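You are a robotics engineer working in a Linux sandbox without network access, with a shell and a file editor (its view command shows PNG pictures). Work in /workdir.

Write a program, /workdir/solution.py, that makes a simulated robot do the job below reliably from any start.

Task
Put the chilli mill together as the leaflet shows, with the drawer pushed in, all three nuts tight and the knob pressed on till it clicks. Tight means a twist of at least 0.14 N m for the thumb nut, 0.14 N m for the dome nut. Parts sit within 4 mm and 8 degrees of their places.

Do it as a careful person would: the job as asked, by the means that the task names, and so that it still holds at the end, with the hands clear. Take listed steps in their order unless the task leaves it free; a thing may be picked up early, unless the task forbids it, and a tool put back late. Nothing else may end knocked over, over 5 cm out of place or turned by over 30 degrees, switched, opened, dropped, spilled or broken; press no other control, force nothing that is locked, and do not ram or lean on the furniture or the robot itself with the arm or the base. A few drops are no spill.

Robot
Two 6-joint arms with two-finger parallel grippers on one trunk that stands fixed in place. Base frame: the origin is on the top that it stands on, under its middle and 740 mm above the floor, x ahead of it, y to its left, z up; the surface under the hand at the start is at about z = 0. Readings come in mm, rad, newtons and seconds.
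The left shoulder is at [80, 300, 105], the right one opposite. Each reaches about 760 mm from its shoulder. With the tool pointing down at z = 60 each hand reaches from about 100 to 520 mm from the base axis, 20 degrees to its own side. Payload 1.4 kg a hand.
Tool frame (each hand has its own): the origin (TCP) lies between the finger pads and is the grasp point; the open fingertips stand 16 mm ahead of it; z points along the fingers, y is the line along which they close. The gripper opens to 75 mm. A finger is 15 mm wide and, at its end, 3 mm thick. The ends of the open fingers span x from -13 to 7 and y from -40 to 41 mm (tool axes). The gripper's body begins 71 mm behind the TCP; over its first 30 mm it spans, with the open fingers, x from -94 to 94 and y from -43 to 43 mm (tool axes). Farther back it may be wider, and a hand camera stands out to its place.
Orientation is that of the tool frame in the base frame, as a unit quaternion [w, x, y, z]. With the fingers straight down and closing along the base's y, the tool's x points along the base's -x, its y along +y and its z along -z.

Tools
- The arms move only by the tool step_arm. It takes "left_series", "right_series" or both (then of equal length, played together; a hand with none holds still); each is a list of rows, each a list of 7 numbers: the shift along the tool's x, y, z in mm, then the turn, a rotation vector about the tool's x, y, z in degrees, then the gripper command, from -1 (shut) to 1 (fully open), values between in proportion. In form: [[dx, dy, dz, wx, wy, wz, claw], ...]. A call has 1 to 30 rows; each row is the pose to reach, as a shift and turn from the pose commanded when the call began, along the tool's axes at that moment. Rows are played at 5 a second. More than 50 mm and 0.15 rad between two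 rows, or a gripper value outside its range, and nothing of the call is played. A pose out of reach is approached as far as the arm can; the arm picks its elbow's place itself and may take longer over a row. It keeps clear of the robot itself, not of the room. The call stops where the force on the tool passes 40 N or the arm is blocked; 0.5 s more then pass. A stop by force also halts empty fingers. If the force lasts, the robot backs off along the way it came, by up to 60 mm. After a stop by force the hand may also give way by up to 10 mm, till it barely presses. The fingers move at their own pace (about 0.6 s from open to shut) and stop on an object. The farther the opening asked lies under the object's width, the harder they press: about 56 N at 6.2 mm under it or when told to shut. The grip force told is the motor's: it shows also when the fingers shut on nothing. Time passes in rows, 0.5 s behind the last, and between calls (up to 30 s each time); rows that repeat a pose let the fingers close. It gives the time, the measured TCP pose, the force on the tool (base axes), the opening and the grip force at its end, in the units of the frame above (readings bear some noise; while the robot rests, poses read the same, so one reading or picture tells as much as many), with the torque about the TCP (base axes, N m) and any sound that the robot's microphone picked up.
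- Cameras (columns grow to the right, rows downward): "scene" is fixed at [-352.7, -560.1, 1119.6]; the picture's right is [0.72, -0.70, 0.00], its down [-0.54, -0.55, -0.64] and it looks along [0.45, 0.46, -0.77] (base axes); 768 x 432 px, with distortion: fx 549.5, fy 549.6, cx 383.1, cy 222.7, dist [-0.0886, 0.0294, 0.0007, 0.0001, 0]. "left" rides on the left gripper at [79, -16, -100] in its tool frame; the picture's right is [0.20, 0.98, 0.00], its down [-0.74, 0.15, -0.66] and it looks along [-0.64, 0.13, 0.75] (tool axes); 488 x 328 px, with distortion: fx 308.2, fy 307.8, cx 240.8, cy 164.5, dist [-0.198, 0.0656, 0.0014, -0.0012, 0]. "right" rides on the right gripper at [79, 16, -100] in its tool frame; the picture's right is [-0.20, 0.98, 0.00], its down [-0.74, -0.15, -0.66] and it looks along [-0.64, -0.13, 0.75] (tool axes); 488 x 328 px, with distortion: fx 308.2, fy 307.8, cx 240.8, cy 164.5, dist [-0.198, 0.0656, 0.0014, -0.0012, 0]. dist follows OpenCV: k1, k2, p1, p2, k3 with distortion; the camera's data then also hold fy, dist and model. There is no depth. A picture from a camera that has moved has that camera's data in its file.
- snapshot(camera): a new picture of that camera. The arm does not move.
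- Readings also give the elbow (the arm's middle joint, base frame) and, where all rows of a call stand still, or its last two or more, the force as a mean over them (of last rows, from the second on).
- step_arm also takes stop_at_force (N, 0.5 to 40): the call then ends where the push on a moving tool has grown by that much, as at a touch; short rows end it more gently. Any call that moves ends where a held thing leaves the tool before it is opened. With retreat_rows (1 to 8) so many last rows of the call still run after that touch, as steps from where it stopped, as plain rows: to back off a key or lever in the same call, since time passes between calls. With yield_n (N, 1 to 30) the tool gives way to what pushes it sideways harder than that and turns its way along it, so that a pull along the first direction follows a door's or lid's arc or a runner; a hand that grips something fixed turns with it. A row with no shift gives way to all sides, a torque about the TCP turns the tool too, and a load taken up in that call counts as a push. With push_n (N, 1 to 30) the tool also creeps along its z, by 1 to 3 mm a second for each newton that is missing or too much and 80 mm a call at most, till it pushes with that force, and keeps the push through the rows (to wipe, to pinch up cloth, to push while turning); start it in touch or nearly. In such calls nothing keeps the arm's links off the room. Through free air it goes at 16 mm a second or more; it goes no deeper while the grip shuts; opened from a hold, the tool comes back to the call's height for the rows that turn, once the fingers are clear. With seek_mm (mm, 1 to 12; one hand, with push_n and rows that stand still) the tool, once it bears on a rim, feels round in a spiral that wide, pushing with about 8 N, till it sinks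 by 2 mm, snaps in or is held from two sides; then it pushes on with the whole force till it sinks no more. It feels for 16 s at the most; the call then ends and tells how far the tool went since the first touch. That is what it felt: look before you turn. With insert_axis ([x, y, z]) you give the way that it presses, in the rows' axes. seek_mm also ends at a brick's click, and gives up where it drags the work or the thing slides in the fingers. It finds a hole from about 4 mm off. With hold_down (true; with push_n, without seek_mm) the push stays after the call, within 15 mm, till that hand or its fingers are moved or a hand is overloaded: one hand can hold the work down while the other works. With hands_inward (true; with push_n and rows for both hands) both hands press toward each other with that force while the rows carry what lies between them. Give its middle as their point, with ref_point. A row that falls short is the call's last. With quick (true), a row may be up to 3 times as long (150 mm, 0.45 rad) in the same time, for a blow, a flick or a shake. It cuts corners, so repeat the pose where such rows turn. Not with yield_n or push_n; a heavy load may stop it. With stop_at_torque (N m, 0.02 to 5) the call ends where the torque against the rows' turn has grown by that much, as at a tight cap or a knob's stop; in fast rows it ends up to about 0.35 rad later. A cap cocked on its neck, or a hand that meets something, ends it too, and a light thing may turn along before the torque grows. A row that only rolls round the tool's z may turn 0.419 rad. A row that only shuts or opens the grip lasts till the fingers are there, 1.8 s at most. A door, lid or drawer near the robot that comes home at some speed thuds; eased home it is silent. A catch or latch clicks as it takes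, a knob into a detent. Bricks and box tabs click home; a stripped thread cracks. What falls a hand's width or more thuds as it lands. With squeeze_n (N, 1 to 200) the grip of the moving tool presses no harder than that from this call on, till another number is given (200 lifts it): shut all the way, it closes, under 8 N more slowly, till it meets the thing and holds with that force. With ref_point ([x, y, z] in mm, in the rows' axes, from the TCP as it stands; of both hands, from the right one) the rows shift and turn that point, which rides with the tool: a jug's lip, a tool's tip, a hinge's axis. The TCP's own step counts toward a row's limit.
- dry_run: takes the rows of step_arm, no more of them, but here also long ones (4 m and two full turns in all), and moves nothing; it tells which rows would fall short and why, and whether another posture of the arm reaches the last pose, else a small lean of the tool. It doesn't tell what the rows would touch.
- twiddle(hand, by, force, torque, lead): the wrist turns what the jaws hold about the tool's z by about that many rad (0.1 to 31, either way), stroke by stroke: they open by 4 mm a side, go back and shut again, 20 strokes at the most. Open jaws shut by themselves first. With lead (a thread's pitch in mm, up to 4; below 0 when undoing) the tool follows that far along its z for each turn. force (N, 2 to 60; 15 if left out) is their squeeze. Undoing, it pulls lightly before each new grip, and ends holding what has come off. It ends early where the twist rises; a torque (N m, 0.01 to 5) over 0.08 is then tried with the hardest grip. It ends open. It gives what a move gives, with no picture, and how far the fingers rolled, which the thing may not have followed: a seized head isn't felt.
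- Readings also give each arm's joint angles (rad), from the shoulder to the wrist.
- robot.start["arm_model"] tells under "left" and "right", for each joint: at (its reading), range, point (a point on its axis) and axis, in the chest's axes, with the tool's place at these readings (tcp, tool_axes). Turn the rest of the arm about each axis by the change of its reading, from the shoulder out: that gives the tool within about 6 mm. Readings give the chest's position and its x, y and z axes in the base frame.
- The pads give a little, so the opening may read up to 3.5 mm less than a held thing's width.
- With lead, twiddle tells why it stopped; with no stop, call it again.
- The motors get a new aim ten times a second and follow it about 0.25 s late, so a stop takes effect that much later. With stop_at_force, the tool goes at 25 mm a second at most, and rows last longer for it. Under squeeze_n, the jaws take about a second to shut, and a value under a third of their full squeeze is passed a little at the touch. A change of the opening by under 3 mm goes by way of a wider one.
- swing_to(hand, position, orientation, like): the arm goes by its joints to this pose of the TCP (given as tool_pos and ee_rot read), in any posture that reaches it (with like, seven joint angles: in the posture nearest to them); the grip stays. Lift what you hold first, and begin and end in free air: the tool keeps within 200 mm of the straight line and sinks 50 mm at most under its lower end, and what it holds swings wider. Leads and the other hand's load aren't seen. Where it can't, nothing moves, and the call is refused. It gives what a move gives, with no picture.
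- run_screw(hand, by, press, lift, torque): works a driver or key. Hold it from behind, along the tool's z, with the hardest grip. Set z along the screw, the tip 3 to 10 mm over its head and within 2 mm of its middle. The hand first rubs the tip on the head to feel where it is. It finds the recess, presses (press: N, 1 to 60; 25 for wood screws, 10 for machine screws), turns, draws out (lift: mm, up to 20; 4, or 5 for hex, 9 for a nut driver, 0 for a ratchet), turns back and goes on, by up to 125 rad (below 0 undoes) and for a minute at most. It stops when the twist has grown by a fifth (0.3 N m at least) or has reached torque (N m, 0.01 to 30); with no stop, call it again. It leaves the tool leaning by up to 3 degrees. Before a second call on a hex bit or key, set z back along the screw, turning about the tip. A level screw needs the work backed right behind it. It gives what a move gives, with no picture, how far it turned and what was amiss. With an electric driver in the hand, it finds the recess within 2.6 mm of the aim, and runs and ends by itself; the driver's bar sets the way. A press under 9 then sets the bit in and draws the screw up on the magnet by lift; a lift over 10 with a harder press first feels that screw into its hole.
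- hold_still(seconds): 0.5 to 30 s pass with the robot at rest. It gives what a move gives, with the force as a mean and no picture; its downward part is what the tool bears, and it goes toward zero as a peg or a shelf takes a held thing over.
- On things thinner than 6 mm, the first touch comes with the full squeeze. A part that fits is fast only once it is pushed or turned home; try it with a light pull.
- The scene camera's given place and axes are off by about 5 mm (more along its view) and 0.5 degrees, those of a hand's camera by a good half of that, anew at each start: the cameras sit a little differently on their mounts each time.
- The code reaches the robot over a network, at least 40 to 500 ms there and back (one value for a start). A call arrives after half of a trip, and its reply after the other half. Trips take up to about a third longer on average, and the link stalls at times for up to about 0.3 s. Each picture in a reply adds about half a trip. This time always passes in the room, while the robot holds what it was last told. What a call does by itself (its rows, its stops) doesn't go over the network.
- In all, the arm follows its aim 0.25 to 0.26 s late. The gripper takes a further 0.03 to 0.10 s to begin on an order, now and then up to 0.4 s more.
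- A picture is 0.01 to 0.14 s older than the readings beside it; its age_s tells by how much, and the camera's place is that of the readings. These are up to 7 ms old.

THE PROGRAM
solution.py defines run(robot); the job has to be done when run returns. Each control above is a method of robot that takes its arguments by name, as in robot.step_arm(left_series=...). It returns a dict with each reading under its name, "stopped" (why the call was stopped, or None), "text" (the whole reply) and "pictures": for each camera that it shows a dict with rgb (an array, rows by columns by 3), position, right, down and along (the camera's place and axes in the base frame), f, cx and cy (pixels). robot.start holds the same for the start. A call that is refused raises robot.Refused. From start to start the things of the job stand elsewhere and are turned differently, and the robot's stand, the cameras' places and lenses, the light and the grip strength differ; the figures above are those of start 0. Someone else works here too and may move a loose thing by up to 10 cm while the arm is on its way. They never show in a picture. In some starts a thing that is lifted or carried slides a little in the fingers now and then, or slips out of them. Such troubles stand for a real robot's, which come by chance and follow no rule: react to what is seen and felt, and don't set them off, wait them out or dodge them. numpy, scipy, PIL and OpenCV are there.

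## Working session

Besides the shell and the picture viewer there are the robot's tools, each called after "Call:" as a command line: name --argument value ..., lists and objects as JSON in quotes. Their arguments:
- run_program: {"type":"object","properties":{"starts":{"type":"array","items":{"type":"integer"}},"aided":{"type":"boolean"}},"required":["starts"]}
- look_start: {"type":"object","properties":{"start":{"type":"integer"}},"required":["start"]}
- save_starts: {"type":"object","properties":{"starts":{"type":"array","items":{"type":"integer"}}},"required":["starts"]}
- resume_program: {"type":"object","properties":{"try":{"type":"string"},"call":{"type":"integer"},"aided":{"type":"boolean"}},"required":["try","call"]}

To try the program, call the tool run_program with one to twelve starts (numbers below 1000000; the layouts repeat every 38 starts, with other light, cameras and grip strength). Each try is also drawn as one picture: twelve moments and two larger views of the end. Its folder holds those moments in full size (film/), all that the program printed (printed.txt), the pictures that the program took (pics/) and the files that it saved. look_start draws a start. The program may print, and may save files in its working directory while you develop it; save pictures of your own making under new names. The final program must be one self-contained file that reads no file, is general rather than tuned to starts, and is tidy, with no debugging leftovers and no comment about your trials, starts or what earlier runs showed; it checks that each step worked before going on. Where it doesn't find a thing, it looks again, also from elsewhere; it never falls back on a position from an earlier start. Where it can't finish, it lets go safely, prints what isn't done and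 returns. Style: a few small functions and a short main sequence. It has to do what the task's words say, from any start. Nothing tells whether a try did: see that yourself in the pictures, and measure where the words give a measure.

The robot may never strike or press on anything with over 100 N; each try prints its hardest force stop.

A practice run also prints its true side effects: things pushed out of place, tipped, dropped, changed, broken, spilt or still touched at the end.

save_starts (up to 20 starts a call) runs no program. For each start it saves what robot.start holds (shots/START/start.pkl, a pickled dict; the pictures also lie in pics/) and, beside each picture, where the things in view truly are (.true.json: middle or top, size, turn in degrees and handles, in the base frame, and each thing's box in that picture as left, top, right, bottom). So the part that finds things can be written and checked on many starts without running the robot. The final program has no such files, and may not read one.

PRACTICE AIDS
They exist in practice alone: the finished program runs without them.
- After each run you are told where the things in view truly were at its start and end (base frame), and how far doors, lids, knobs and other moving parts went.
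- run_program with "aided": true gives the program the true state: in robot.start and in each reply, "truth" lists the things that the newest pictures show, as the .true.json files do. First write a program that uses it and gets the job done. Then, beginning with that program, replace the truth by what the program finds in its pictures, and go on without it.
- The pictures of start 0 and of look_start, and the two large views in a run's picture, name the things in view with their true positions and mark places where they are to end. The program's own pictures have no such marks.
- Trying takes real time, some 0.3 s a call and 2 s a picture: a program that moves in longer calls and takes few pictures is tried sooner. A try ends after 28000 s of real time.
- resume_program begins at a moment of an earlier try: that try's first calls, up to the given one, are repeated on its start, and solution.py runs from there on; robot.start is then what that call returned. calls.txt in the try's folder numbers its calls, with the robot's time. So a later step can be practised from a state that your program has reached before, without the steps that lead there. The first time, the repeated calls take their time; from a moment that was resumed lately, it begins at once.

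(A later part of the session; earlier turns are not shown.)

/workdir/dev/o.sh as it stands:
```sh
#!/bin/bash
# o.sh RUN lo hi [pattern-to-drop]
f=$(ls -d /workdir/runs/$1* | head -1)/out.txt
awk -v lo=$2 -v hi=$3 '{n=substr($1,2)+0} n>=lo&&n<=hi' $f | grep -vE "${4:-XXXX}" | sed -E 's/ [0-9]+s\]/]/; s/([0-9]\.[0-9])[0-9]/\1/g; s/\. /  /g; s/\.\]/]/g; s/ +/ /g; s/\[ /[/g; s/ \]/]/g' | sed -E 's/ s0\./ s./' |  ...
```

Call:
run_program --starts '[5,12,14,16,17,18,21,23,24,28]' --aided true

```text
start 5: the program crashed; ended at 445 s after 148 calls; force stops 0; side effects: ml nut0 is still touched; picture: runs/014_start5/film.png
truly, at the start (base frame, mm): mill drawer middle [420.0, 200.0, 31.0], turned 0.0 degrees; burr spindle middle [395.0, 105.0, 71.0], turned -90.0 degrees; burr ring middle [149.0, -70.0, 9.0], turned 70.0 degrees; mill hopper middle [424.0, -325.0, 39.0], turned 36.0 degrees; hopper lid middle [434.0, -98.0, 21.0], turned 69.0 degrees; spacer ring middle [169.0, 152.0, 13.0], turned -47.0 degrees; mill crank middle [130.0, 11.0, 13.0], turned -143.0 degrees; thumb nut middle [260.0, -282.0, 18.0], turned -60.0 degrees; dome nut middle [150.0, -222.0, 10.0], turned -125.0 degrees; crank knob middle [163.0, -147.0, 18.0], turned 65.0 degrees; brown drumette middle [270.0, -488.0, 18.0], turned -176.0 degrees; mill case middle [310.0, -40.0, 59.0], turned -90.0 degrees; white prep board middle [335.0, -40.0, 5.0], turned -90.0 degrees; yellow drumette middle [270.0, -549.0, 19.0], turned -2.0 degrees; oblong dish middle [270.0, -550.0, 6.0], turned 180.0 degrees; leaflet middle [615.0, -40.0, 133.0], turned -90.0 degrees
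truly, at the end (base frame, mm): mill drawer middle [420.0, 199.0, 31.0], turned 0.0 degrees; burr spindle middle [395.0, 105.0, 71.0], turned -90.0 degrees; burr ring middle [149.0, -70.0, 9.0], turned 70.0 degrees; mill hopper middle [314.0, -39.0, 119.0], turned 90.0 degrees; hopper lid middle [434.0, -98.0, 21.0], turned 69.0 degrees; spacer ring middle [169.0, 152.0, 13.0], turned -47.0 degrees; mill crank middle [130.0, 11.0, 13.0], turned -143.0 degrees; thumb nut middle [314.0, 26.0, 102.0], turned 130.0 degrees; thumb nut middle [299.0, -430.0, 10.0], turned 29.0 degrees; dome nut middle [150.0, -222.0, 10.0], turned -125.0 degrees; crank knob middle [163.0, -147.0, 18.0], turned 65.0 degrees; mill case middle [309.0, -40.0, 59.0], turned -90.0 degrees; white prep board middle [335.0, -40.0, 5.0], turned -90.0 degrees; leaflet middle [615.0, -40.0, 133.0], turned -90.0 degrees
calls 148 sim 445 real 829 cpu 31
Traceback (most recent call last):
  File "solution.py", line 21, in run
    try: job(b,j)
         ~~~^^^^^
  File "solution.py", line 60, in job
    log('STROKE',k,sq[k],'T',T,'roll T %.2f'%(T@a.tool[:3,2]),'lag',((a.aim-a.read)*1000).round(0),'F',np.array(r[a.side+'_contact_force']),'w',a.opening,r[a.side+'_gripper_force'])
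                                                                      ~~~~~^~~~~~~
TypeError: unsupported operand type(s) for -: 'NoneType' and 'float'

start 12: the program ran to its end; ended at 144 s after 72 calls; force stops 0; side effects: none; picture: runs/014_start12/film.png
truly, at the start (base frame, mm): mill drawer middle [420.0, 198.0, 31.0], turned 25.0 degrees; burr spindle middle [395.0, 55.0, 71.0], turned -90.0 degrees; burr ring middle [190.0, -144.0, 19.0], turned -144.0 degrees; mill hopper middle [391.0, -399.0, 39.0], turned 179.0 degrees; hopper lid middle [170.0, 232.0, 19.0], turned -82.0 degrees; spacer ring middle [202.0, 29.0, 16.0], turned 127.0 degrees; mill crank middle [192.0, -240.0, 23.0], turned 116.0 degrees; thumb nut middle [126.0, -201.0, 8.0], turned -164.0 degrees; thumb nut middle [422.0, -337.0, 18.0], turned 107.0 degrees; crank knob middle [447.0, -118.0, 28.0], turned 67.0 degrees; mill case middle [310.0, -90.0, 59.0], turned -90.0 degrees; white prep board middle [335.0, -90.0, 5.0], turned -90.0 degrees; leaflet middle [620.0, -103.0, 133.0], turned -89.0 degrees; brown drumette middle [270.0, -538.0, 18.0], turned -176.0 degrees; yellow drumette middle [270.0, -599.0, 19.0], turned -2.0 degrees; oblong dish middle [270.0, -600.0, 6.0], turned 180.0 degrees
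truly, at the end (base frame, mm): mill drawer middle [420.0, 198.0, 31.0], turned 25.0 degrees; burr spindle middle [395.0, 55.0, 71.0], turned -90.0 degrees; burr ring middle [190.0, -144.0, 19.0], turned -143.0 degrees; mill hopper middle [316.0, -90.0, 119.0], turned -90.0 degrees; hopper lid middle [170.0, 232.0, 19.0], turned -82.0 degrees; spacer ring middle [202.0, 29.0, 16.0], turned 127.0 degrees; mill crank middle [192.0, -240.0, 23.0], turned 116.0 degrees; thumb nut middle [126.0, -201.0, 8.0], turned -164.0 degrees; thumb nut middle [422.0, -337.0, 18.0], turned 107.0 degrees; crank knob middle [447.0, -118.0, 28.0], turned 67.0 degrees; mill case middle [310.0, -90.0, 59.0], turned -90.0 degrees; white prep board middle [335.0, -90.0, 5.0], turned -90.0 degrees; brown drumette middle [270.0, -538.0, 18.0], turned -176.0 degrees; yellow drumette middle [270.0, -599.0, 19.0], turned -2.0 degrees; oblong dish middle [270.0, -600.0, 6.0], turned 180.0 degrees
calls 72 sim 144 real 241 cpu 24

start 14: the program ran to its end; ended at 266 s after 103 calls; force stops 0; side effects: none; picture: runs/014_start14/film.png
truly, at the start (base frame, mm): mill drawer middle [274.0, 470.0, 31.0], turned -119.0 degrees; burr spindle middle [395.0, 255.0, 71.0], turned -90.0 degrees; burr ring middle [236.0, 343.0, 19.0], turned 48.0 degrees; mill hopper middle [437.0, -25.0, 39.0], turned -79.0 degrees; hopper lid middle [317.0, 278.0, 21.0], turned 165.0 degrees; spacer ring middle [105.0, 123.0, 6.0], turned 180.0 degrees; mill crank middle [126.0, -110.0, 13.0], turned 56.0 degrees; thumb nut middle [473.0, -141.0, 18.0], turned 86.0 degrees; thumb nut middle [129.0, 202.0, 8.0], turned 134.0 degrees; dome nut middle [151.0, -29.0, 10.0], turned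 160.0 degrees; crank knob middle [253.0, -205.0, 28.0], turned 25.0 degrees; mill case middle [310.0, 110.0, 59.0], turned -90.0 degrees; oblong dish middle [270.0, -400.0, 6.0], turned 180.0 degrees; white prep board middle [335.0, 110.0, 5.0], turned -90.0 degrees; red drumette middle [270.0, -462.0, 18.0], turned 176.0 degrees; leaflet middle [617.0, 86.0, 133.0], turned -89.0 degrees
truly, at the end (base frame, mm): mill drawer middle [322.0, 597.0, 21.0], turned -83.0 degrees; burr spindle middle [395.0, 255.0, 71.0], turned -90.0 degrees; burr ring middle [249.0, 573.0, 9.0], turned 135.0 degrees; mill hopper middle [437.0, -25.0, 39.0], turned -79.0 degrees; hopper lid middle [339.0, 277.0, 21.0], turned 146.0 degrees; spacer ring middle [105.0, 123.0, 6.0], turned 180.0 degrees; mill crank middle [126.0, -110.0, 13.0], turned 56.0 degrees; thumb nut middle [473.0, -141.0, 18.0], turned 86.0 degrees; thumb nut middle [129.0, 202.0, 8.0], turned 134.0 degrees; dome nut middle [151.0, -29.0, 10.0], turned 160.0 degrees; crank knob middle [253.0, -205.0, 28.0], turned 25.0 degrees; brown drumette middle [270.0, -338.0, 18.0], turned -176.0 degrees; yellow drumette middle [270.0, -399.0, 19.0], turned -2.0 degrees; oblong dish middle [270.0, -400.0, 6.0], turned 180.0 degrees; red drumette middle [270.0, -462.0, 18.0], turned 176.0 degrees; mill case middle [310.0, 110.0, 59.0], turned -90.0 degrees
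calls 103 sim 266 real 393 cpu 41

start 16: the program ran to its end; ended at 254 s after 90 calls; force stops 0; side effects: none; picture: runs/014_start16/film.png
truly, at the start (base frame, mm): mill drawer middle [255.0, 287.0, 31.0], turned -6.0 degrees; burr spindle middle [395.0, 55.0, 71.0], turned -90.0 degrees; burr ring middle [358.0, 223.0, 19.0], turned 118.0 degrees; mill hopper middle [346.0, -233.0, 39.0], turned 1.0 degrees; hopper lid middle [151.0, -101.0, 15.0], turned 46.0 degrees; spacer ring middle [276.0, 66.0, 16.0], turned -171.0 degrees; mill crank middle [202.0, -375.0, 23.0], turned 147.0 degrees; thumb nut middle [477.0, -215.0, 18.0], turned -85.0 degrees; thumb nut middle [479.0, -273.0, 18.0], turned -33.0 degrees; dome nut middle [158.0, -276.0, 10.0], turned -17.0 degrees; crank knob middle [290.0, -304.0, 28.0], turned -165.0 degrees; mill case middle [310.0, -90.0, 59.0], turned -90.0 degrees; white prep board middle [335.0, -90.0, 5.0], turned -90.0 degrees; leaflet middle [615.0, -91.0, 133.0], turned -91.0 degrees; brown drumette middle [270.0, -538.0, 18.0], turned -176.0 degrees; yellow drumette middle [270.0, -599.0, 19.0], turned -2.0 degrees
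truly, at the end (base frame, mm): mill drawer middle [220.0, -90.0, 52.0], turned -90.0 degrees; burr spindle middle [395.0, 55.0, 71.0], turned -90.0 degrees; burr ring middle [358.0, 223.0, 19.0], turned 118.0 degrees; mill hopper middle [346.0, -233.0, 39.0], turned 1.0 degrees; hopper lid middle [151.0, -101.0, 15.0], turned 46.0 degrees; spacer ring middle [276.0, 66.0, 16.0], turned -171.0 degrees; thumb nut middle [477.0, -215.0, 18.0], turned -85.0 degrees; thumb nut middle [479.0, -273.0, 18.0], turned -33.0 degrees; dome nut middle [158.0, -276.0, 10.0], turned -17.0 degrees; crank knob middle [290.0, -304.0, 28.0], turned -165.0 degrees; mill case middle [310.0, -90.0, 59.0], turned -90.0 degrees; white prep board middle [335.0, -90.0, 5.0], turned -90.0 degrees; brown drumette middle [270.0, -538.0, 18.0], turned -176.0 degrees; yellow drumette middle [270.0, -599.0, 19.0], turned -2.0 degrees; oblong dish middle [270.0, -600.0, 6.0], turned 180.0 degrees; red drumette middle [270.0, -662.0, 18.0], turned 176.0 degrees
calls 90 sim 253 real 372 cpu 40

start 17: the program ran to its end; ended at 92 s after 39 calls; force stops 0; side effects: ml drawer is still touched; picture: runs/014_start17/film.png
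truly, at the start (base frame, mm): mill drawer middle [300.0, 261.0, 31.0], turned 28.0 degrees; burr spindle middle [395.0, 55.0, 71.0], turned -90.0 degrees; burr ring middle [136.0, 56.0, 9.0], turned 144.0 degrees; mill hopper middle [349.0, -254.0, 39.0], turned 26.0 degrees; hopper lid middle [241.0, 121.0, 21.0], turned -78.0 degrees; spacer ring middle [395.0, 218.0, 16.0], turned -168.0 degrees; mill crank middle [156.0, -421.0, 20.0], turned 142.0 degrees; thumb nut middle [473.0, -192.0, 18.0], turned -64.0 degrees; thumb nut middle [412.0, -14.0, 18.0], turned 27.0 degrees; dome nut middle [207.0, -87.0, 20.0], turned 61.0 degrees; crank knob middle [152.0, -250.0, 13.0], turned -85.0 degrees; mill case middle [310.0, -90.0, 59.0], turned -90.0 degrees; white prep board middle [335.0, -90.0, 5.0], turned -90.0 degrees; leaflet middle [611.0, -87.0, 133.0], turned -89.0 degrees; brown drumette middle [270.0, -538.0, 18.0], turned -176.0 degrees; yellow drumette middle [270.0, -599.0, 19.0], turned -2.0 degrees
truly, at the end (base frame, mm): mill drawer middle [303.0, 260.0, 63.0], turned 28.0 degrees; burr spindle middle [395.0, 55.0, 71.0], turned -90.0 degrees; burr ring middle [136.0, 56.0, 9.0], turned 144.0 degrees; mill hopper middle [349.0, -254.0, 39.0], turned 26.0 degrees; hopper lid middle [241.0, 121.0, 21.0], turned -78.0 degrees; spacer ring middle [395.0, 218.0, 16.0], turned -168.0 degrees; mill crank middle [156.0, -421.0, 20.0], turned 142.0 degrees; thumb nut middle [473.0, -192.0, 18.0], turned -64.0 degrees; thumb nut middle [412.0, -14.0, 18.0], turned 27.0 degrees; dome nut middle [207.0, -87.0, 20.0], turned 61.0 degrees; crank knob middle [152.0, -250.0, 13.0], turned -85.0 degrees; brown drumette middle [270.0, -538.0, 18.0],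 turned -176.0 degrees; mill case middle [310.0, -90.0, 59.0], turned -90.0 degrees; yellow drumette middle [270.0, -599.0, 19.0], turned -2.0 degrees; white prep board middle [335.0, -90.0, 5.0], turned -90.0 degrees; oblong dish middle [270.0, -600.0, 6.0], turned 180.0 degrees
calls 39 sim 92 real 146 cpu 14

start 18: the program ran to its end; ended at 119 s after 47 calls; force stops 0; side effects: ml spindle is still touched; picture: runs/014_start18/film.png
truly, at the start (base frame, mm): mill drawer middle [341.0, 235.0, 31.0], turned -127.0 degrees; burr spindle middle [395.0, 55.0, 71.0], turned -90.0 degrees; burr ring middle [143.0, -188.0, 9.0], turned 19.0 degrees; mill hopper middle [345.0, -393.0, 39.0], turned -178.0 degrees; hopper lid middle [169.0, 137.0, 19.0], turned 147.0 degrees; spacer ring middle [170.0, -108.0, 14.0], turned 53.0 degrees; mill crank middle [119.0, 24.0, 13.0], turned 113.0 degrees; thumb nut middle [450.0, -156.0, 18.0], turned 104.0 degrees; thumb nut middle [205.0, -248.0, 18.0], turned -32.0 degrees; dome nut middle [456.0, -338.0, 20.0], turned 57.0 degrees; crank knob middle [491.0, -260.0, 28.0], turned 88.0 degrees; mill case middle [310.0, -90.0, 59.0], turned -90.0 degrees; white prep board middle [335.0, -90.0, 5.0], turned -90.0 degrees; leaflet middle [616.0, -93.0, 133.0], turned -90.0 degrees; brown drumette middle [270.0, -538.0, 18.0], turned -176.0 degrees; yellow drumette middle [270.0, -599.0, 19.0], turned -2.0 degrees
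truly, at the end (base frame, mm): mill drawer middle [341.0, 235.0, 31.0], turned -127.0 degrees; burr spindle middle [315.0, -89.0, 152.0], turned -94.0 degrees; burr ring middle [143.0, -188.0, 9.0], turned 19.0 degrees; mill hopper middle [345.0, -393.0, 39.0], turned -178.0 degrees; hopper lid middle [169.0, 137.0, 19.0], turned 147.0 degrees; spacer ring middle [170.0, -108.0, 14.0], turned 53.0 degrees; mill crank middle [119.0, 24.0, 13.0], turned 113.0 degrees; thumb nut middle [450.0, -156.0, 18.0], turned 104.0 degrees; thumb nut middle [205.0, -248.0, 18.0], turned -32.0 degrees; dome nut middle [456.0, -338.0, 20.0], turned 57.0 degrees; crank knob middle [491.0, -260.0, 28.0], turned 88.0 degrees; mill case middle [310.0, -90.0, 59.0], turned -90.0 degrees; white prep board middle [335.0, -90.0, 5.0], turned -90.0 degrees; leaflet middle [616.0, -93.0, 133.0], turned -90.0 degrees
calls 47 sim 118 real 185 cpu 16

start 21: the program ran to its end; ended at 685 s after 234 calls; force stops 1, the hardest at 40 N; side effects: none; picture: runs/014_start21/film.png
truly, at the start (base frame, mm): mill drawer middle [316.0, 459.0, 31.0], turned 135.0 degrees; burr spindle middle [395.0, 255.0, 71.0], turned -90.0 degrees; burr ring middle [181.0, 192.0, 19.0], turned 43.0 degrees; mill hopper middle [413.0, -202.0, 39.0], turned 104.0 degrees; hopper lid middle [343.0, 322.0, 21.0], turned -11.0 degrees; mill crank middle [149.0, 61.0, 13.0], turned 71.0 degrees; thumb nut middle [121.0, -32.0, 8.0], turned -122.0 degrees; thumb nut middle [280.0, -176.0, 18.0], turned -84.0 degrees; dome nut middle [208.0, 43.0, 20.0], turned -75.0 degrees; crank knob middle [217.0, -175.0, 28.0], turned 21.0 degrees; brown drumette middle [270.0, -338.0, 18.0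], turned -176.0 degrees; mill case middle [310.0, 110.0, 59.0], turned -90.0 degrees; yellow drumette middle [270.0, -399.0, 19.0], turned -2.0 degrees; oblong dish middle [270.0, -400.0, 6.0], turned 180.0 degrees; white prep board middle [335.0, 110.0, 5.0], turned -90.0 degrees; dip tub middle [310.0, -600.0, 17.0], turned -90.0 degrees
truly, at the end (base frame, mm): mill drawer middle [316.0, 459.0, 31.0], turned 135.0 degrees; burr spindle middle [303.0, 54.0, 96.0], turned -10.0 degrees; burr ring middle [181.0, 192.0, 19.0], turned 43.0 degrees; mill hopper middle [413.0, -202.0, 39.0], turned 104.0 degrees; mill crank middle [242.0, -43.0, 23.0], turned 22.0 degrees; thumb nut middle [121.0, -32.0, 8.0], turned -122.0 degrees; thumb nut middle [280.0, -176.0, 18.0], turned -84.0 degrees; dome nut middle [400.0, 56.0, 22.0], turned -128.0 degrees; crank knob middle [217.0, -175.0, 28.0], turned 21.0 degrees; mill case middle [310.0, 110.0, 59.0], turned -90.0 degrees; white prep board middle [335.0, 110.0, 5.0], turned -90.0 degrees; yellow drumette middle [270.0, -399.0, 19.0], turned -2.0 degrees; brown drumette middle [270.0, -338.0, 18.0], turned -176.0 degrees; oblong dish middle [270.0, -400.0, 6.0], turned 180.0 degrees; red drumette middle [270.0, -462.0, 18.0], turned 176.0 degrees; leaflet middle [615.0, 110.0, 133.0], turned -90.0 degrees
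calls 234 sim 684 real 837 cpu 34

start 23: the program ran to its end; ended at 676 s after 219 calls; force stops 0; side effects: none; picture: runs/014_start23/film.png
truly, at the start (base frame, mm): mill drawer middle [218.0, 444.0, 31.0], turned 63.0 degrees; burr spindle middle [395.0, 255.0, 71.0], turned -90.0 degrees; burr ring middle [158.0, 101.0, 14.0], turned 169.0 degrees; mill hopper middle [461.0, 11.0, 39.0], turned -85.0 degrees; hopper lid middle [307.0, 277.0, 21.0], turned 2.0 degrees; spacer ring middle [192.0, 40.0, 16.0], turned -164.0 degrees; mill crank middle [325.0, -247.0, 23.0], turned -167.0 degrees; thumb nut middle [476.0, 171.0, 18.0], turned -25.0 degrees; thumb nut middle [239.0, -246.0, 18.0], turned -115.0 degrees; dome nut middle [220.0, -108.0, 20.0], turned -74.0 degrees; crank knob middle [162.0, -21.0, 18.0], turned -178.0 degrees; brown drumette middle [270.0, -338.0, 18.0], turned -176.0 degrees; mill case middle [310.0, 110.0, 59.0], turned -90.0 degrees; yellow drumette middle [270.0, -399.0, 19.0], turned -2.0 degrees; oblong dish middle [270.0, -400.0, 6.0], turned 180.0 degrees; white prep board middle [335.0, 110.0, 5.0], turned -90.0 degrees
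truly, at the end (base frame, mm): mill drawer middle [290.0, 109.0, 53.0], turned -90.0 degrees; burr spindle middle [315.0, 109.0, 137.0], turned 51.0 degrees; burr ring middle [156.0, 102.0, 14.0], turned 171.0 degrees; mill hopper middle [461.0, 11.0, 39.0], turned -85.0 degrees; hopper lid middle [307.0, 277.0, 21.0], turned 2.0 degrees; spacer ring middle [192.0, 40.0, 16.0], turned -164.0 degrees; mill crank middle [325.0, -247.0, 23.0], turned -167.0 degrees; thumb nut middle [239.0, -246.0, 18.0], turned -115.0 degrees; dome nut middle [315.0, 109.0, 203.0], turned -105.0 degrees; crank knob middle [162.0, -21.0, 18.0], turned -178.0 degrees; mill case middle [310.0, 110.0, 59.0], turned -90.0 degrees; white prep board middle [335.0, 110.0, 5.0], turned -90.0 degrees; yellow drumette middle [270.0, -399.0, 19.0], turned -2.0 degrees; brown drumette middle [270.0, -338.0, 18.0], turned -176.0 degrees; oblong dish middle [270.0, -400.0, 6.0], turned 180.0 degrees; red drumette middle [270.0, -462.0, 18.0], turned 176.0 degrees
calls 219 sim 675 real 1355 cpu 33

start 24: the program ran to its end; ended at 321 s after 163 calls; force stops 0; side effects: ml case is still touched; ml nut1 is still touched; picture: runs/014_start24/film.png
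truly, at the start (base frame, mm): mill drawer middle [288.0, 444.0, 31.0], turned -49.0 degrees; burr spindle middle [395.0, 205.0, 71.0], turned -90.0 degrees; burr ring middle [443.0, 285.0, 19.0], turned 77.0 degrees; mill hopper middle [468.0, -45.0, 39.0], turned -93.0 degrees; hopper lid middle [370.0, 302.0, 21.0], turned -173.0 degrees; spacer ring middle [245.0, 189.0, 16.0], turned -125.0 degrees; mill crank middle [321.0, -107.0, 23.0], turned -117.0 degrees; thumb nut middle [160.0, 204.0, 12.0], turned 91.0 degrees; thumb nut middle [348.0, -189.0, 18.0], turned -127.0 degrees; dome nut middle [141.0, -270.0, 10.0], turned 32.0 degrees; crank knob middle [178.0, 22.0, 28.0], turned 165.0 degrees; yellow drumette middle [270.0, -449.0, 19.0], turned -2.0 degrees; oblong dish middle [270.0, -450.0, 6.0], turned 180.0 degrees; mill case middle [310.0, 60.0, 59.0], turned -90.0 degrees; white prep board middle [335.0, 60.0, 5.0], turned -90.0 degrees; red drumette middle [270.0, -512.0, 18.0], turned 176.0 degrees
truly, at the end (base frame, mm): mill drawer middle [224.0, 60.0, 52.0], turned -89.0 degrees; burr spindle middle [395.0, 205.0, 71.0], turned -90.0 degrees; burr ring middle [443.0, 285.0, 19.0], turned 77.0 degrees; mill hopper middle [315.0, 60.0, 119.0], turned -90.0 degrees; hopper lid middle [370.0, 302.0, 21.0], turned -173.0 degrees; spacer ring middle [245.0, 189.0, 16.0], turned -124.0 degrees; mill crank middle [322.0, -107.0, 23.0], turned -117.0 degrees; thumb nut middle [160.0, 204.0, 12.0], turned 91.0 degrees; thumb nut middle [306.0, 138.0, 108.0], turned -88.0 degrees; dome nut middle [141.0, -270.0, 10.0], turned 32.0 degrees; crank knob middle [193.0, 10.0, 28.0], turned 166.0 degrees; mill case middle [310.0, 60.0, 59.0], turned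 -90.0 degrees; white prep board middle [335.0, 60.0, 5.0], turned -90.0 degrees; leaflet middle [615.0, 60.0, 133.0], turned -90.0 degrees
calls 163 sim 321 real 660 cpu 35

start 28: the program ran to its end; ended at 250 s after 111 calls; force stops 0; side effects: ml nut1 is still touched; picture: runs/014_start28/film.png
truly, at the start (base frame, mm): mill drawer middle [167.0, 675.0, 30.0], turned 109.0 degrees; burr spindle middle [395.0, 655.0, 71.0], turned -90.0 degrees; burr ring middle [452.0, 643.0, 19.0], turned -149.0 degrees; mill hopper middle [420.0, 250.0, 39.0], turned -118.0 degrees; hopper lid middle [307.0, 668.0, 21.0], turned -166.0 degrees; spacer ring middle [178.0, 571.0, 16.0], turned 166.0 degrees; mill crank middle [154.0, 240.0, 13.0], turned 92.0 degrees; thumb nut middle [420.0, 425.0, 18.0], turned 79.0 degrees; thumb nut middle [306.0, 154.0, 18.0], turned -31.0 degrees; dome nut middle [245.0, 357.0, 20.0], turned 52.0 degrees; crank knob middle [312.0, 357.0, 28.0], turned 133.0 degrees; dip tub middle [310.0, -200.0, 17.0], turned -90.0 degrees; leaflet middle [464.0, -380.0, 133.0], turned -90.0 degrees; mill case middle [310.0, 510.0, 59.0], turned -90.0 degrees; white prep board middle [335.0, 510.0, 5.0], turned -90.0 degrees; red drumette middle [270.0, -62.0, 18.0], turned 176.0 degrees
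truly, at the end (base frame, mm): mill drawer middle [166.0, 675.0, 30.0], turned 109.0 degrees; burr spindle middle [395.0, 655.0, 71.0], turned -90.0 degrees; burr ring middle [452.0, 643.0, 19.0], turned -149.0 degrees; mill hopper middle [315.0, 511.0, 119.0], turned -90.0 degrees; hopper lid middle [307.0, 668.0, 21.0], turned -166.0 degrees; spacer ring middle [178.0, 571.0, 16.0], turned 166.0 degrees; mill crank middle [154.0, 240.0, 13.0], turned 92.0 degrees; thumb nut middle [420.0, 425.0, 18.0], turned 79.0 degrees; thumb nut middle [315.0, 576.0, 109.0], turned -29.0 degrees; mill case middle [310.0, 510.0, 59.0], turned -90.0 degrees; white prep board middle [335.0, 510.0, 5.0], turned -90.0 degrees; dip tub middle [310.0, -200.0, 17.0], turned -90.0 degrees; leaflet middle [464.0, -380.0, 133.0], turned -90.0 degrees; red drumette middle [270.0, -62.0, 18.0], turned 176.0 degrees; leaflet middle [614.0, 538.0, 133.0], turned -92.0 degrees; yellow drumette middle [270.0, 1.0, 19.0], turned -2.0 degrees
calls 111 sim 249 real 433 cpu 38
```

```bash
cd /workdir/dev; grep -E "STROKE|stroke|TRUTH thumb|STOP|text" ../runs/014_start5/out.txt | cut -c1-170 | sed -E 's/ +/ /g' | awk 'NR<8 || NR>38' | head -70; tail -5 ../runs/014_start5/out.txt
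```

```text
[83 169s] TRUTH thumb nut [315.0, 26.0, 109.0] -88.00 0
[85 172s] stroke 3.46 11 span 70.00 tilt 15.00
[90 186s] STROKE 0 12 T [ 0.06 -0.01 0.05] roll T -0.04 lag [ 7. 8. -23. 17. 24. 31.] F [-2.4 -3.9 0.2] w 23.10 14.90
[91 193s] STROKE 1 12 T [-0.03 -0.01 0.04] roll T -0.05 lag [ 5. 17. -19. 23. 17. 31.] F [-1.7 -3.1 -0.4] w 24.20 12.90
[92 193s] TRUTH thumb nut [315.0, 26.0, 108.0] 132.00 0
[93 200s] STROKE 2 12 T [-0.02 0.04 0.09] roll T -0.08 lag [ 4. 22. -25. 30. 14. 21.] F [-1.4 -2.5 0. ] w 22.40 14.00
[94 207s] STROKE 3 12 T [-0.05 -0.04 0.07] roll T -0.08 lag [ 5. 17. -15. 25. 15. 35.] F [-2.1 -2.4 -1.7] w 24.50 14.40
[126 349s] STROKE 24 12 T [ 0.01 -0.01 0.04] roll T -0.04 lag [ 5. 21. -18. 26. 17. 33.] F [-1.6 -3.4 0.2] w 22.70 7.40
[127 356s] STROKE 25 12 T [ 0.02 -0.03 0.06] roll T -0.06 lag [ 6. 17. -20. 22. 20. 29.] F [-1.6 -2.6 -0.3] w 24.10 13.30
[128 356s] TRUTH thumb nut [315.0, 26.0, 104.0] -51.00 0
[129 362s] STROKE 26 12 T [-0.03 -0.03 0.09] roll T -0.10 lag [ 5. 21. -21. 27. 17. 33.] F [-0.4 -1.6 -0.1] w 22.50 15.10
[130 369s] STROKE 27 12 T [0.05 0.02 0.04] roll T -0.02 lag [ 3. 22. -23. 28. 14. 29.] F [-1.6 -3.6 0.4] w 24.10 13.30
[131 369s] TRUTH thumb nut [314.0, 26.0, 104.0] 173.00 0
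[132 376s] STROKE 28 12 T [-0.02 -0.01 0.04] roll T -0.04 lag [ 5. 23. -23. 32. 17. 36.] F [-2.5 -1.1 0.2] w 22.80 8.70
[133 382s] STROKE 29 12 T [ 0. -0.07 0.08] roll T -0.09 lag [ 5. 20. -20. 27. 17. 33.] F [-2.2 -2.9 -0.6] w 24.20 13.30
[134 382s] TRUTH thumb nut [314.0, 26.0, 103.0] 38.00 0
[135 389s] STROKE 30 12 T [-0.02 0. 0.1 ] roll T -0.10 lag [ 6. 18. -20. 23. 22. 32.] F [-2.8 -2.7 0.1] w 22.80 8.60
[136 396s] STROKE 31 12 T [-0.01 -0.05 0.08] roll T -0.09 lag [ 5. 19. -16. 19. 17. 30.] F [-2. -2.5 -0.4] w 24.10 13.30
[137 396s] TRUTH thumb nut [314.0, 26.0, 103.0] -98.00 0
[138 402s] STROKE 32 12 T [-0.07 -0.05 0.08] roll T -0.10 lag [ 5. 24. -27. 34. 16. 30.] F [-1.9 -2.8 -0.1] w 22.50 12.50
[139 409s] STROKE 33 12 T [ 0.03 -0.02 0.01] roll T -0.01 lag [ 5. 24. -26. 22. 16. 18.] F [-2.4 -3.7 -0.8] w 23.40 8.30
[140 409s] TRUTH thumb nut [314.0, 26.0, 102.0] 148.00 0
[141 416s] STROKE 34 12 T [0.08 0. 0.07] roll T -0.05 lag [ 5. 16. -16. 17. 15. 17.] F [-2.7 -3.4 -0.2] w 24.00 8.40
[142 424s] STROKE 35 12 T [ 0.07 -0.01 0.06] roll T -0.04 lag [ 7. 17. -16. 52. 7. 19.] F [-0.5 -2.8 -0.3] w 21.60 7.50
[143 424s] TRUTH thumb nut [314.0, 26.0, 102.0] 137.00 0
[144 431s] STROKE 36 8 T [0.03 0.01 0.05] roll T -0.04 lag [ 6. 13. -21. 18. 20. 21.] F [-1.8 -3.3 0.3] w 24.60 4.30
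[145 431s] TRUTH thumb nut [314.0, 26.0, 102.0] 136.00 0
[146 438s] STROKE 37 16 T [0.06 0.01 0.03] roll T -0.01 lag [ 5. 16. -13. 61. 1. 13.] F [-0.6 -2. 0.2] w 18.10 15.90
[147 438s] TRUTH thumb nut [314.0, 26.0, 102.0] 134.00 0
[148 445s] STOP step_arm stopped in row 30 (right hand): the held thing left the tool; the commanded pose is now the measured one
[148 445s] text: stopped in row 30 (right hand): the held thing left the tool; the commanded pose is now the measured one
[147 438s]    fit thumb nut s61 l301 [-0.77 -0.24 -0.55  0.18 -0.27  0.01] at [315.27  25.79  94.35] lean 0.3 yaw 0.0
[147 438s]    TRUTH thumb nut [314.0, 26.0, 102.0] 134.00 0
[147 438s]    TRUTH mill case [309.0, -40.0, 59.0] -90.00 0
[148 445s] STOP step_arm stopped in row 30 (right hand): the held thing left the tool; the commanded pose is now the measured one
[148 445s]   text: stopped in row 30 (right hand): the held thing left the tool; the commanded pose is now the measured one
```

```bash
cd /workdir/dev; for s in 12 14 16 17 18 21 23 24 28; do echo == $s; grep -E "TROUBLE|DONE|STOP|MOVED|text" ../runs/014_start$s/out.txt | cut -c1-200| sed -E 's/ +/ /g' | head -12; done
```

```text
== 12
[61 130s] DONE h [ 0.64 0.02 80.35 0.16 -0.7 0.28]
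[65 139s] text: right hand out of reach, approached as far as the arm can: row 3 (row 3: the arm would meet the robot's body; short by 18.0 mm and 0.035 rad)
[67 140s] text: right hand out of reach, approached as far as the arm can: row 1 (row 1: the arm would meet the robot's body; short by 14.0 mm and 0.035 rad)
[69 141s] text: right hand out of reach, approached as far as the arm can: row 1 (row 1: the arm would meet the robot's body; short by 10.0 mm and 0.035 rad)
[72 144s] TROUBLE N the thumb nut is not in the fingers
== 14
[42 99s] text: left hand out of reach, approached as far as the arm can: row 7 (row 7: the arm would meet the robot's body; short by 5.0 mm and 0.017 rad)
[56 136s] text: left hand out of reach, approached as far as the arm can: row 5 (row 5: joint 4 at its end (1 is at the shoulder); short by 22.0 mm and 0.035 rad)
[67 164s] DONE drawer [-30. 0. 22. 0. 0. 0.]
[69 172s] text: left hand out of reach, approached as far as the arm can: row 1 (row 1: joint 4 at its end (1 is at the shoulder); short by 35.0 mm and 0.035 rad)
[84 213s] text: left hand out of reach, approached as far as the arm can: row 8 (row 8: the arm would meet the robot's body; short by 36.0 mm and 0.052 rad)
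[86 215s] text: left hand out of reach, approached as far as the arm can: row 1 (row 1: the arm would meet the robot's body; short by 22.0 mm and 0.017 rad)
[95 244s] text: left hand out of reach, approached as far as the arm can: row 9 (row 9: the arm would meet the robot's body; short by 4.0 mm and 0.017 rad)
[100 259s] text: left hand out of reach, approached as far as the arm can: row 14 (row 14: joint 4 at its end (1 is at the shoulder); short by 22.0 mm and 0.035 rad)
== 16
[53 140s] TROUBLE d there is no free way for the right arm
== 17
[39 92s] TROUBLE d the drawer is not in the fingers
== 18
[47 118s] TROUBLE s the spindle does not show in the fingers
== 21
[55 129s] DONE s [ 1.06 -0.27 65.06 0.1 0.15 -0.69]
[59 140s] STOP step_arm stopped in row 5 (left hand): the force on the tool passed its limit at 40 N (the readings are from after the stop); the commanded pose is now the measured one
[59 140s] text: stops so far: 1, the hardest at 40 N | stopped in row 5 (left hand): the force on the tool passed its limit at 40 N (the readings are from after the stop); the commanded pose is now 
[61 142s] text: stops so far: 1, the hardest at 40 N
[62 145s] text: stops so far: 1, the hardest at 40 N
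[64 150s] text: stops so far: 1, the hardest at 40 N
[66 151s] text: stops so far: 1, the hardest at 40 N
[67 153s] text: stops so far: 1, the hardest at 40 N
[69 161s] text: stops so far: 1, the hardest at 40 N
[70 163s] text: stops so far: 1, the hardest at 40 N
[72 167s] text: stops so far: 1, the hardest at 40 N
[74 171s] text: stops so far: 1, the hardest at 40 N
== 23
[60 146s] DONE drawer [-31.94 -0.17 22.83 -0.17 0.05 -0.46]
[84 194s] DONE s [ 1.13 0.31 64.74 0.09 0.28 -0.33]
[219 675s] DONE o [ 1.63 -0.25 182. -0.07 -0.1 -0.03]
== 24
[66 132s] TROUBLE d there is no free way for the right arm
[98 189s] DONE h [-1.21 1.72 80.96 -0.13 0.18 0.89]
[163 321s] TROUBLE N the thumb nut does not go down
== 28
[90 200s] DONE h [-1.14 -0.57 80.66 0.28 -0.37 -0.61]
[111 249s] TROUBLE n the thumb nut does not show in the fingers
```

```bash
cd /workdir/dev; grep -E "STROKE|stroke|TRUTH (dome|burr)" ../runs/014_start23/out.txt | cut -c1-150 | sed -E 's/ +/ /g; s/ F \[.*\] w/ w/' | sed -n '3,16p;84,90p'; echo; ./o.sh 014_start17 33 39 | tail -12; ./o.sh 014_start18 40 47 | tail -14;  ./o.sh 014_start28 100 111 "TRUTH" | tail -22
```

```text
[84 194s] TRUTH burr spindle [314.0, 110.0, 137.0] -94.00 0
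[101 231s] TRUTH dome nut [315.0, 110.0, 203.0] -93.00 0
[101 231s] TRUTH burr spindle [315.0, 110.0, 137.0] -94.00 0
[103 235s] stroke 2.34 16 span 100.00 tilt 45.00
[108 252s] STROKE 0 12 T [ 0.05 -0.04 0.04] roll T 0.00 lag [ 4. 21. -27. 34. 25. 45.] w 23.90 14.30
[110 262s] STROKE 1 12 T [0.04 0. 0.04] roll T -0.03 lag [ 7. 15. -28. 29. 28. 40.] w 23.50 9.10
[111 262s] TRUTH burr spindle [315.0, 109.0, 137.0] 94.00 1
[111 262s] TRUTH dome nut [314.0, 109.0, 203.0] 68.00 1
[113 272s] STROKE 2 12 T [ 0.03 -0.06 0.08] roll T -0.01 lag [ 4. 15. -28. 32. 27. 37.] w 23.90 10.90
[115 282s] STROKE 3 12 T [ 0.07 -0.05 0. ] roll T 0.04 lag [ 5. 18. -31. 35. 29. 41.] w 24.50 11.90
[116 282s] TRUTH burr spindle [315.0, 110.0, 137.0] -96.00 0
[116 282s] TRUTH dome nut [315.0, 110.0, 203.0] -127.00 0
[118 292s] STROKE 4 12 T [ 0.09 -0.01 0.05] roll T -0.03 lag [ 5. 16. -30. 30. 26. 37.] w 24.70 13.20
[120 301s] STROKE 5 12 T [0.09 0.01 0.05] roll T -0.04 lag [ 8. 20. -36. 39. 29. 45.] w 24.20 11.90
[205 633s] STROKE 39 12 T [-0.01 -0.04 0.02] roll T 0.01 lag [ 5. 30. -48. 46. 26. 41.] w 23.30 10.60
[206 633s] TRUTH burr spindle [314.0, 110.0, 137.0] 70.00 0
[206 633s] TRUTH dome nut [314.0, 110.0, 203.0] -71.00 0
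[208 643s] STROKE 40 12 T [-0.01 -0.08 0.06] roll T 0.01 lag [ 8. 20. -38. 39. 35. 41.] w 24.30 10.30
[210 653s] STROKE 41 12 T [ 0.08 -0.06 0.06] roll T 0.00 lag [ 3. 24. -39. 38. 29. 37.] w 24.80 10.70
[211 653s] TRUTH burr spindle [315.0, 110.0, 137.0] -119.00 0
[211 653s] TRUTH dome nut [315.0, 109.0, 203.0] 94.00 0

[33] sight left s11 l23 [1.0 0.2 0.6 -0.0 0.3 -0.2]
[33] fit drawer s62 l1368 [-2.4 1.5 -4.3 1.0 0.3 0.9] at [300.1 258.0 5.5] lean 1.1 yaw 119.0
[34] settle miss [-3.9 0.8 -2.8] [0 5 8 5 4 4] trim [-0 -2 -3 -2 -2 -1] slack 0.6
[35] sight left s56 l90 [2.7 0.3 2.1 0.0 0.4 0.0]
[35] fit drawer s54 l2279 [-2.2 0 1.0 -0.8 -0.2 0.1] at [297.9 257.8 6.6] lean 0.3 yaw 119.1
[36] settle miss [-1.0 0.2 -1.2] [-1 6 -1 4 -0 0] trim [0 -4 -3 -3 -1 -2] slack 0.6
[37] sight left s64 l97 [3.9 0.2 3.5 0.0 0.8 -0.0]
[37] fit drawer s53 l2174 [0.0 0.0 -0.1 -0.1 0.1 0.0] at [297.9 257.8 6.5] lean 0.3 yaw 119.1
[39] TROUBLE d the drawer is not in the fingers
[40] sight right s90 l137 [-4.0 -4.4 -9.0 0.2 -0.9 -0.1]
[40] fit spindle s66 l605 [-0.1 -0.5 0.1 0.0 -0.0 -0.0] at [400.9 54.3 17.3] lean 0.4 yaw 1.6
[43] fit spindle s50 l489 [0.8 -0.0 -0.9 -0.2 -0.7 -1.6] at [402.3 51.8 51.2] lean 1.4 yaw 3.0
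[43] taken tcp [400.7 49.7 107.6] w 11.2 F [] T [] load [402.3 51.8 51.2] lean 1.4
[45] sight right s68 l1078 [-0.7 -4.7 -2.9 -0.0 0.0 0.3]
[45] fit spindle s33 l479 [0.8 0.1 -1.0 0.0 -0.8 -0.9] at [312.6 -86.7 101.6] lean 0.3 yaw 1.4
[46] settle miss [-1.2 0.1 -1.9] [4 6 -0 5 1 -2] trim [-2 -13 0 -9 -4 0] slack 0.2
[47] sight right s71 l1253 [0.1 -0.1 -0.1 -0.0 0.1 0.0]
[47] fit spindle s30 l477 [0.3 0.1 -0.4 -0.0 -0.4 -0.6] at [314.8 -90.1 92.1] lean 0.1 yaw 0.8
[47] fit spindle s32 l435 [-4.9 0.3 5.5 0.4 5.1 0.2] at [316.1 -88.7 87.7] lean 5.6 yaw -0.1
[47] TROUBLE s the spindle does not show in the fingers
[100] sight left s75 l46 [0.4 0.1 0.4 -0.1 0.1 -0.1]
[100] fit thumb nut s71 l247 [-0.3 0.0 0.3 0.1 -0.0 0.1] at [308.0 152.0 42.0] lean 0.7 yaw 57.3
[100] taken tcp [307.0 149.3 59.2] w 23.8 F [] T [] load [308.0 152.0 42.0] lean 0.7
[102] sight left s77 l227 [0.6 -1.3 1.6 -0.0 0.1 0.3]
[102] fit thumb nut s71 l193 [-0.0 0.0 0.0 0.0 -0.1 0.1] at [314.7 574.0 119.3] lean 0.5 yaw 60.4
[103] settle miss [-1.7 -1.1 -1.9] [2 2 5 4 0 -2] trim [-1 -7 -0 -8 -2 1] slack 0.3
[104] sight left s82 l221 [0.7 -0.9 1 -0.0 0.1 0.0]
[104] fit thumb nut s79 l123 [0.1 -0.0 -0.1 0.0 0.0 0] at [314.1 573.8 111.0] lean 0.7 yaw 60.1
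[105] settle miss [-0.4 -0.6 -1.9] [0 -1 9 -5 2 -1] trim [-1 -6 -4 -6 -2 1] slack 0.3
[106] sight left s81 l212 [0.5 -1.2 1.1 -0.0 0.1 0.0]
[106] fit thumb nut s79 l132 [0.0 -0.0 -0.0 0.0 0.0 0.0] at [315.8 575.0 111.1] lean 0.3 yaw 60.0
[107] settle miss [0.6 0.1 0.6] [-1 1 -3 1 1 1] trim [-1 -7 -3 -6 -3 1] slack 0.3
[108] sight left s79 l207 [0.6 -1.2 1.3 -0.1 0.1 0.0]
[108] fit thumb nut s79 l172 [-0.0 -0 0.0 0.0 0.0 0.0] at [316.7 575.8 113.5] lean 0.1 yaw 59.9
[108] align [] -> True
[111] sight left s92 l161 [0.4 -0.3 0.5 -0.0 0.1 -0.0]
[111] fit thumb nut s0 l0 [0 0 0 0 0 0] at [315.7 575.1 100.1] lean 0.1 yaw 59.9
[111] fit thumb nut s0 l0 [0 0 0 0 0 0] at [315.7 575.1 100.1] lean 0.1 yaw 59.9
[111] TROUBLE n the thumb nut does not show in the fingers
```

```bash
cd /workdir/dev; ls ../runs/014_start17/ov | tail -3; ls ../runs/014_start18/ov | tail -3; ls ../runs/014_start28/ov | tail -4; ls ../runs/014_start21/ov | sed -n 18,28p | tr '\n' ' '; ./o.sh 014_start21 55 62 | cut -c1-150;  ./o.sh 014_start12 61 72 | cut -c1-150
```

```text
033.jpg
035.jpg
037.jpg
043.jpg
045.jpg
047.jpg
104.jpg
106.jpg
108.jpg
111.jpg
047.jpg 049.jpg 052.jpg 055.jpg 058.jpg 060.jpg 063.jpg 065.jpg 068.jpg 071.jpg 073.jpg [55] sight left s73 l968 [-0.2 -0.3 -0.3 0.0 -0.1 0.1]
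[55] fit spindle s41 l539 [-0.1 -0.3 -0.3 0.2 0.5 -0.6] at [317.0 109.7 75.0] lean 0.2 yaw -0.7
[55] TRUTH burr spindle [314.0, 110.0, 137.0] -95.0 0
[55] DONE s [1.0 -0.2 65.0 0.1 0.1 -0.6]
[55] CHECKPOINT s
[55] plan ['crank'] -> left 4.2 tilt 22 az 90
[58] sight left s73 l589 [3.1 -0.3 -2.6 -0.0 0.1 0.0]
[58] fit crank s82 l303 [-0.3 -1.8 -6.2 0.4 -2.4 1.3] at [138.2 24.4 -6.9] lean 2.5 yaw 162.4
[59] STOP step_arm stopped in row 5 (left hand): the force on the tool passed its limit at 40 N (the readings are from after the stop); the commanded 
[59] text: stops so far: 1, the hardest at 40 N | stopped in row 5 (left hand): the force on the tool passed its limit at 40 N (the readings are from 
[59] settle miss [-2.6 2.2 9.8] [-5 -12 -16 42 9 7] trim [2 5 7 -17 -4 -3] slack 0.2
[60] sight left s73 l504 [0.4 1.4 -1.3 -0.1 -0.1 -0.1]
[60] fit crank s81 l444 [-1.9 -0.7 -2.7 -2.6 -1.4 -0.3] at [136.3 23.1 -8.3] lean 4.5 yaw 162.1
[61] text: stops so far: 1, the hardest at 40 N
[62] text: stops so far: 1, the hardest at 40 N
[62] settle miss [-2.3 3.6 10.5] [-2 -19 -11 42 10 0] trim [3 13 11 -30 -8 -3] slack 0.2
[61] sight right s75 l399 [-0.7 1.0 -0.0 -0.1 -0.1 0.0]
[61] fit hopper s62 l1385 [-0.3 0.3 -0.2 -0.0 -0.8 -0.2] at [316.6 -89.9 90.3] lean 0.7 yaw 0.3
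[61] TRUTH mill hopper [316.0, -90.0, 119.0] -90.0 0
[61] TRUTH hopper lid [170.0, 232.0, 19.0] -82.0 23
[61] DONE h [0.6 0.0 80.3 0.1 -0.7 0.2]
[61] CHECKPOINT h
[61] plan ['thumb nut'] -> right 0.0 tilt 8 az 70
[61] plan ['thumb nut'] -> right 0.0 tilt 8 az 60
[64] sight right s67 l1013 [0.2 -0.6 -0.8 -0.1 -0.0 0.0]
[64] fit thumb nut s77 l223 [0.8 0.2 0.4 0.0 -0.1 0.4] at [126.8 -200.7 0.9] lean 0.1 yaw -73.5
[65] text: right hand out of reach, approached as far as the arm can: row 3 (row 3: the arm would meet the robot's body; short by 18.0 mm and 0.05 rad
[65] settle miss [1.3 4.2 14.4] [17 -16 -51 50 5 16] trim [-7 6 21 -20 -2 -6] slack 0.4
[66] sight right s65 l668 [0.5 -0.8 0.1 0.0 0.0 0.1]
[66] fit thumb nut s64 l275 [-0.3 0.1 0.0 0.1 0.0 -0.2] at [126.4 -200.6 1] lean 0.2 yaw -73.8
[67] text: right hand out of reach, approached as far as the arm can: row 1 (row 1: the arm would meet the robot's body; short by 14.0 mm and 0.05 rad
[67] settle miss [2.7 4.9 15.0] [14 -11 -56 46 5 4] trim [-12 11 30 -30 -4 -8] slack 0.4
[68] sight right s65 l693 [0.1 -0.2 0.1 -0.0 -0.0 -0.0]
[68] fit thumb nut s63 l275 [0.0 0.2 0.1 0.0 0.1 -0.2] at [126.4 -200.3 1.1] lean 0.3 yaw -74.0
[69] text: right hand out of reach, approached as far as the arm can: row 1 (row 1: the arm would meet the robot's body; short by 10.0 mm and 0.05 rad
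[69] settle miss [2.8 5.0 14.9] [17 -9 -56 45 7 4] trim [-19 15 30 -30 -7 -10] slack 0.4
[70] sight right s64 l694 [0.0 -0.0 0.1 -0.0 -0.0 0.0]
[70] fit thumb nut s62 l276 [-0.0 0.0 0.1 0.1 0.0 -0.2] at [126.4 -200.3 1.3] lean 0.4 yaw -74.2
[72] TROUBLE N the thumb nut is not in the fingers
```

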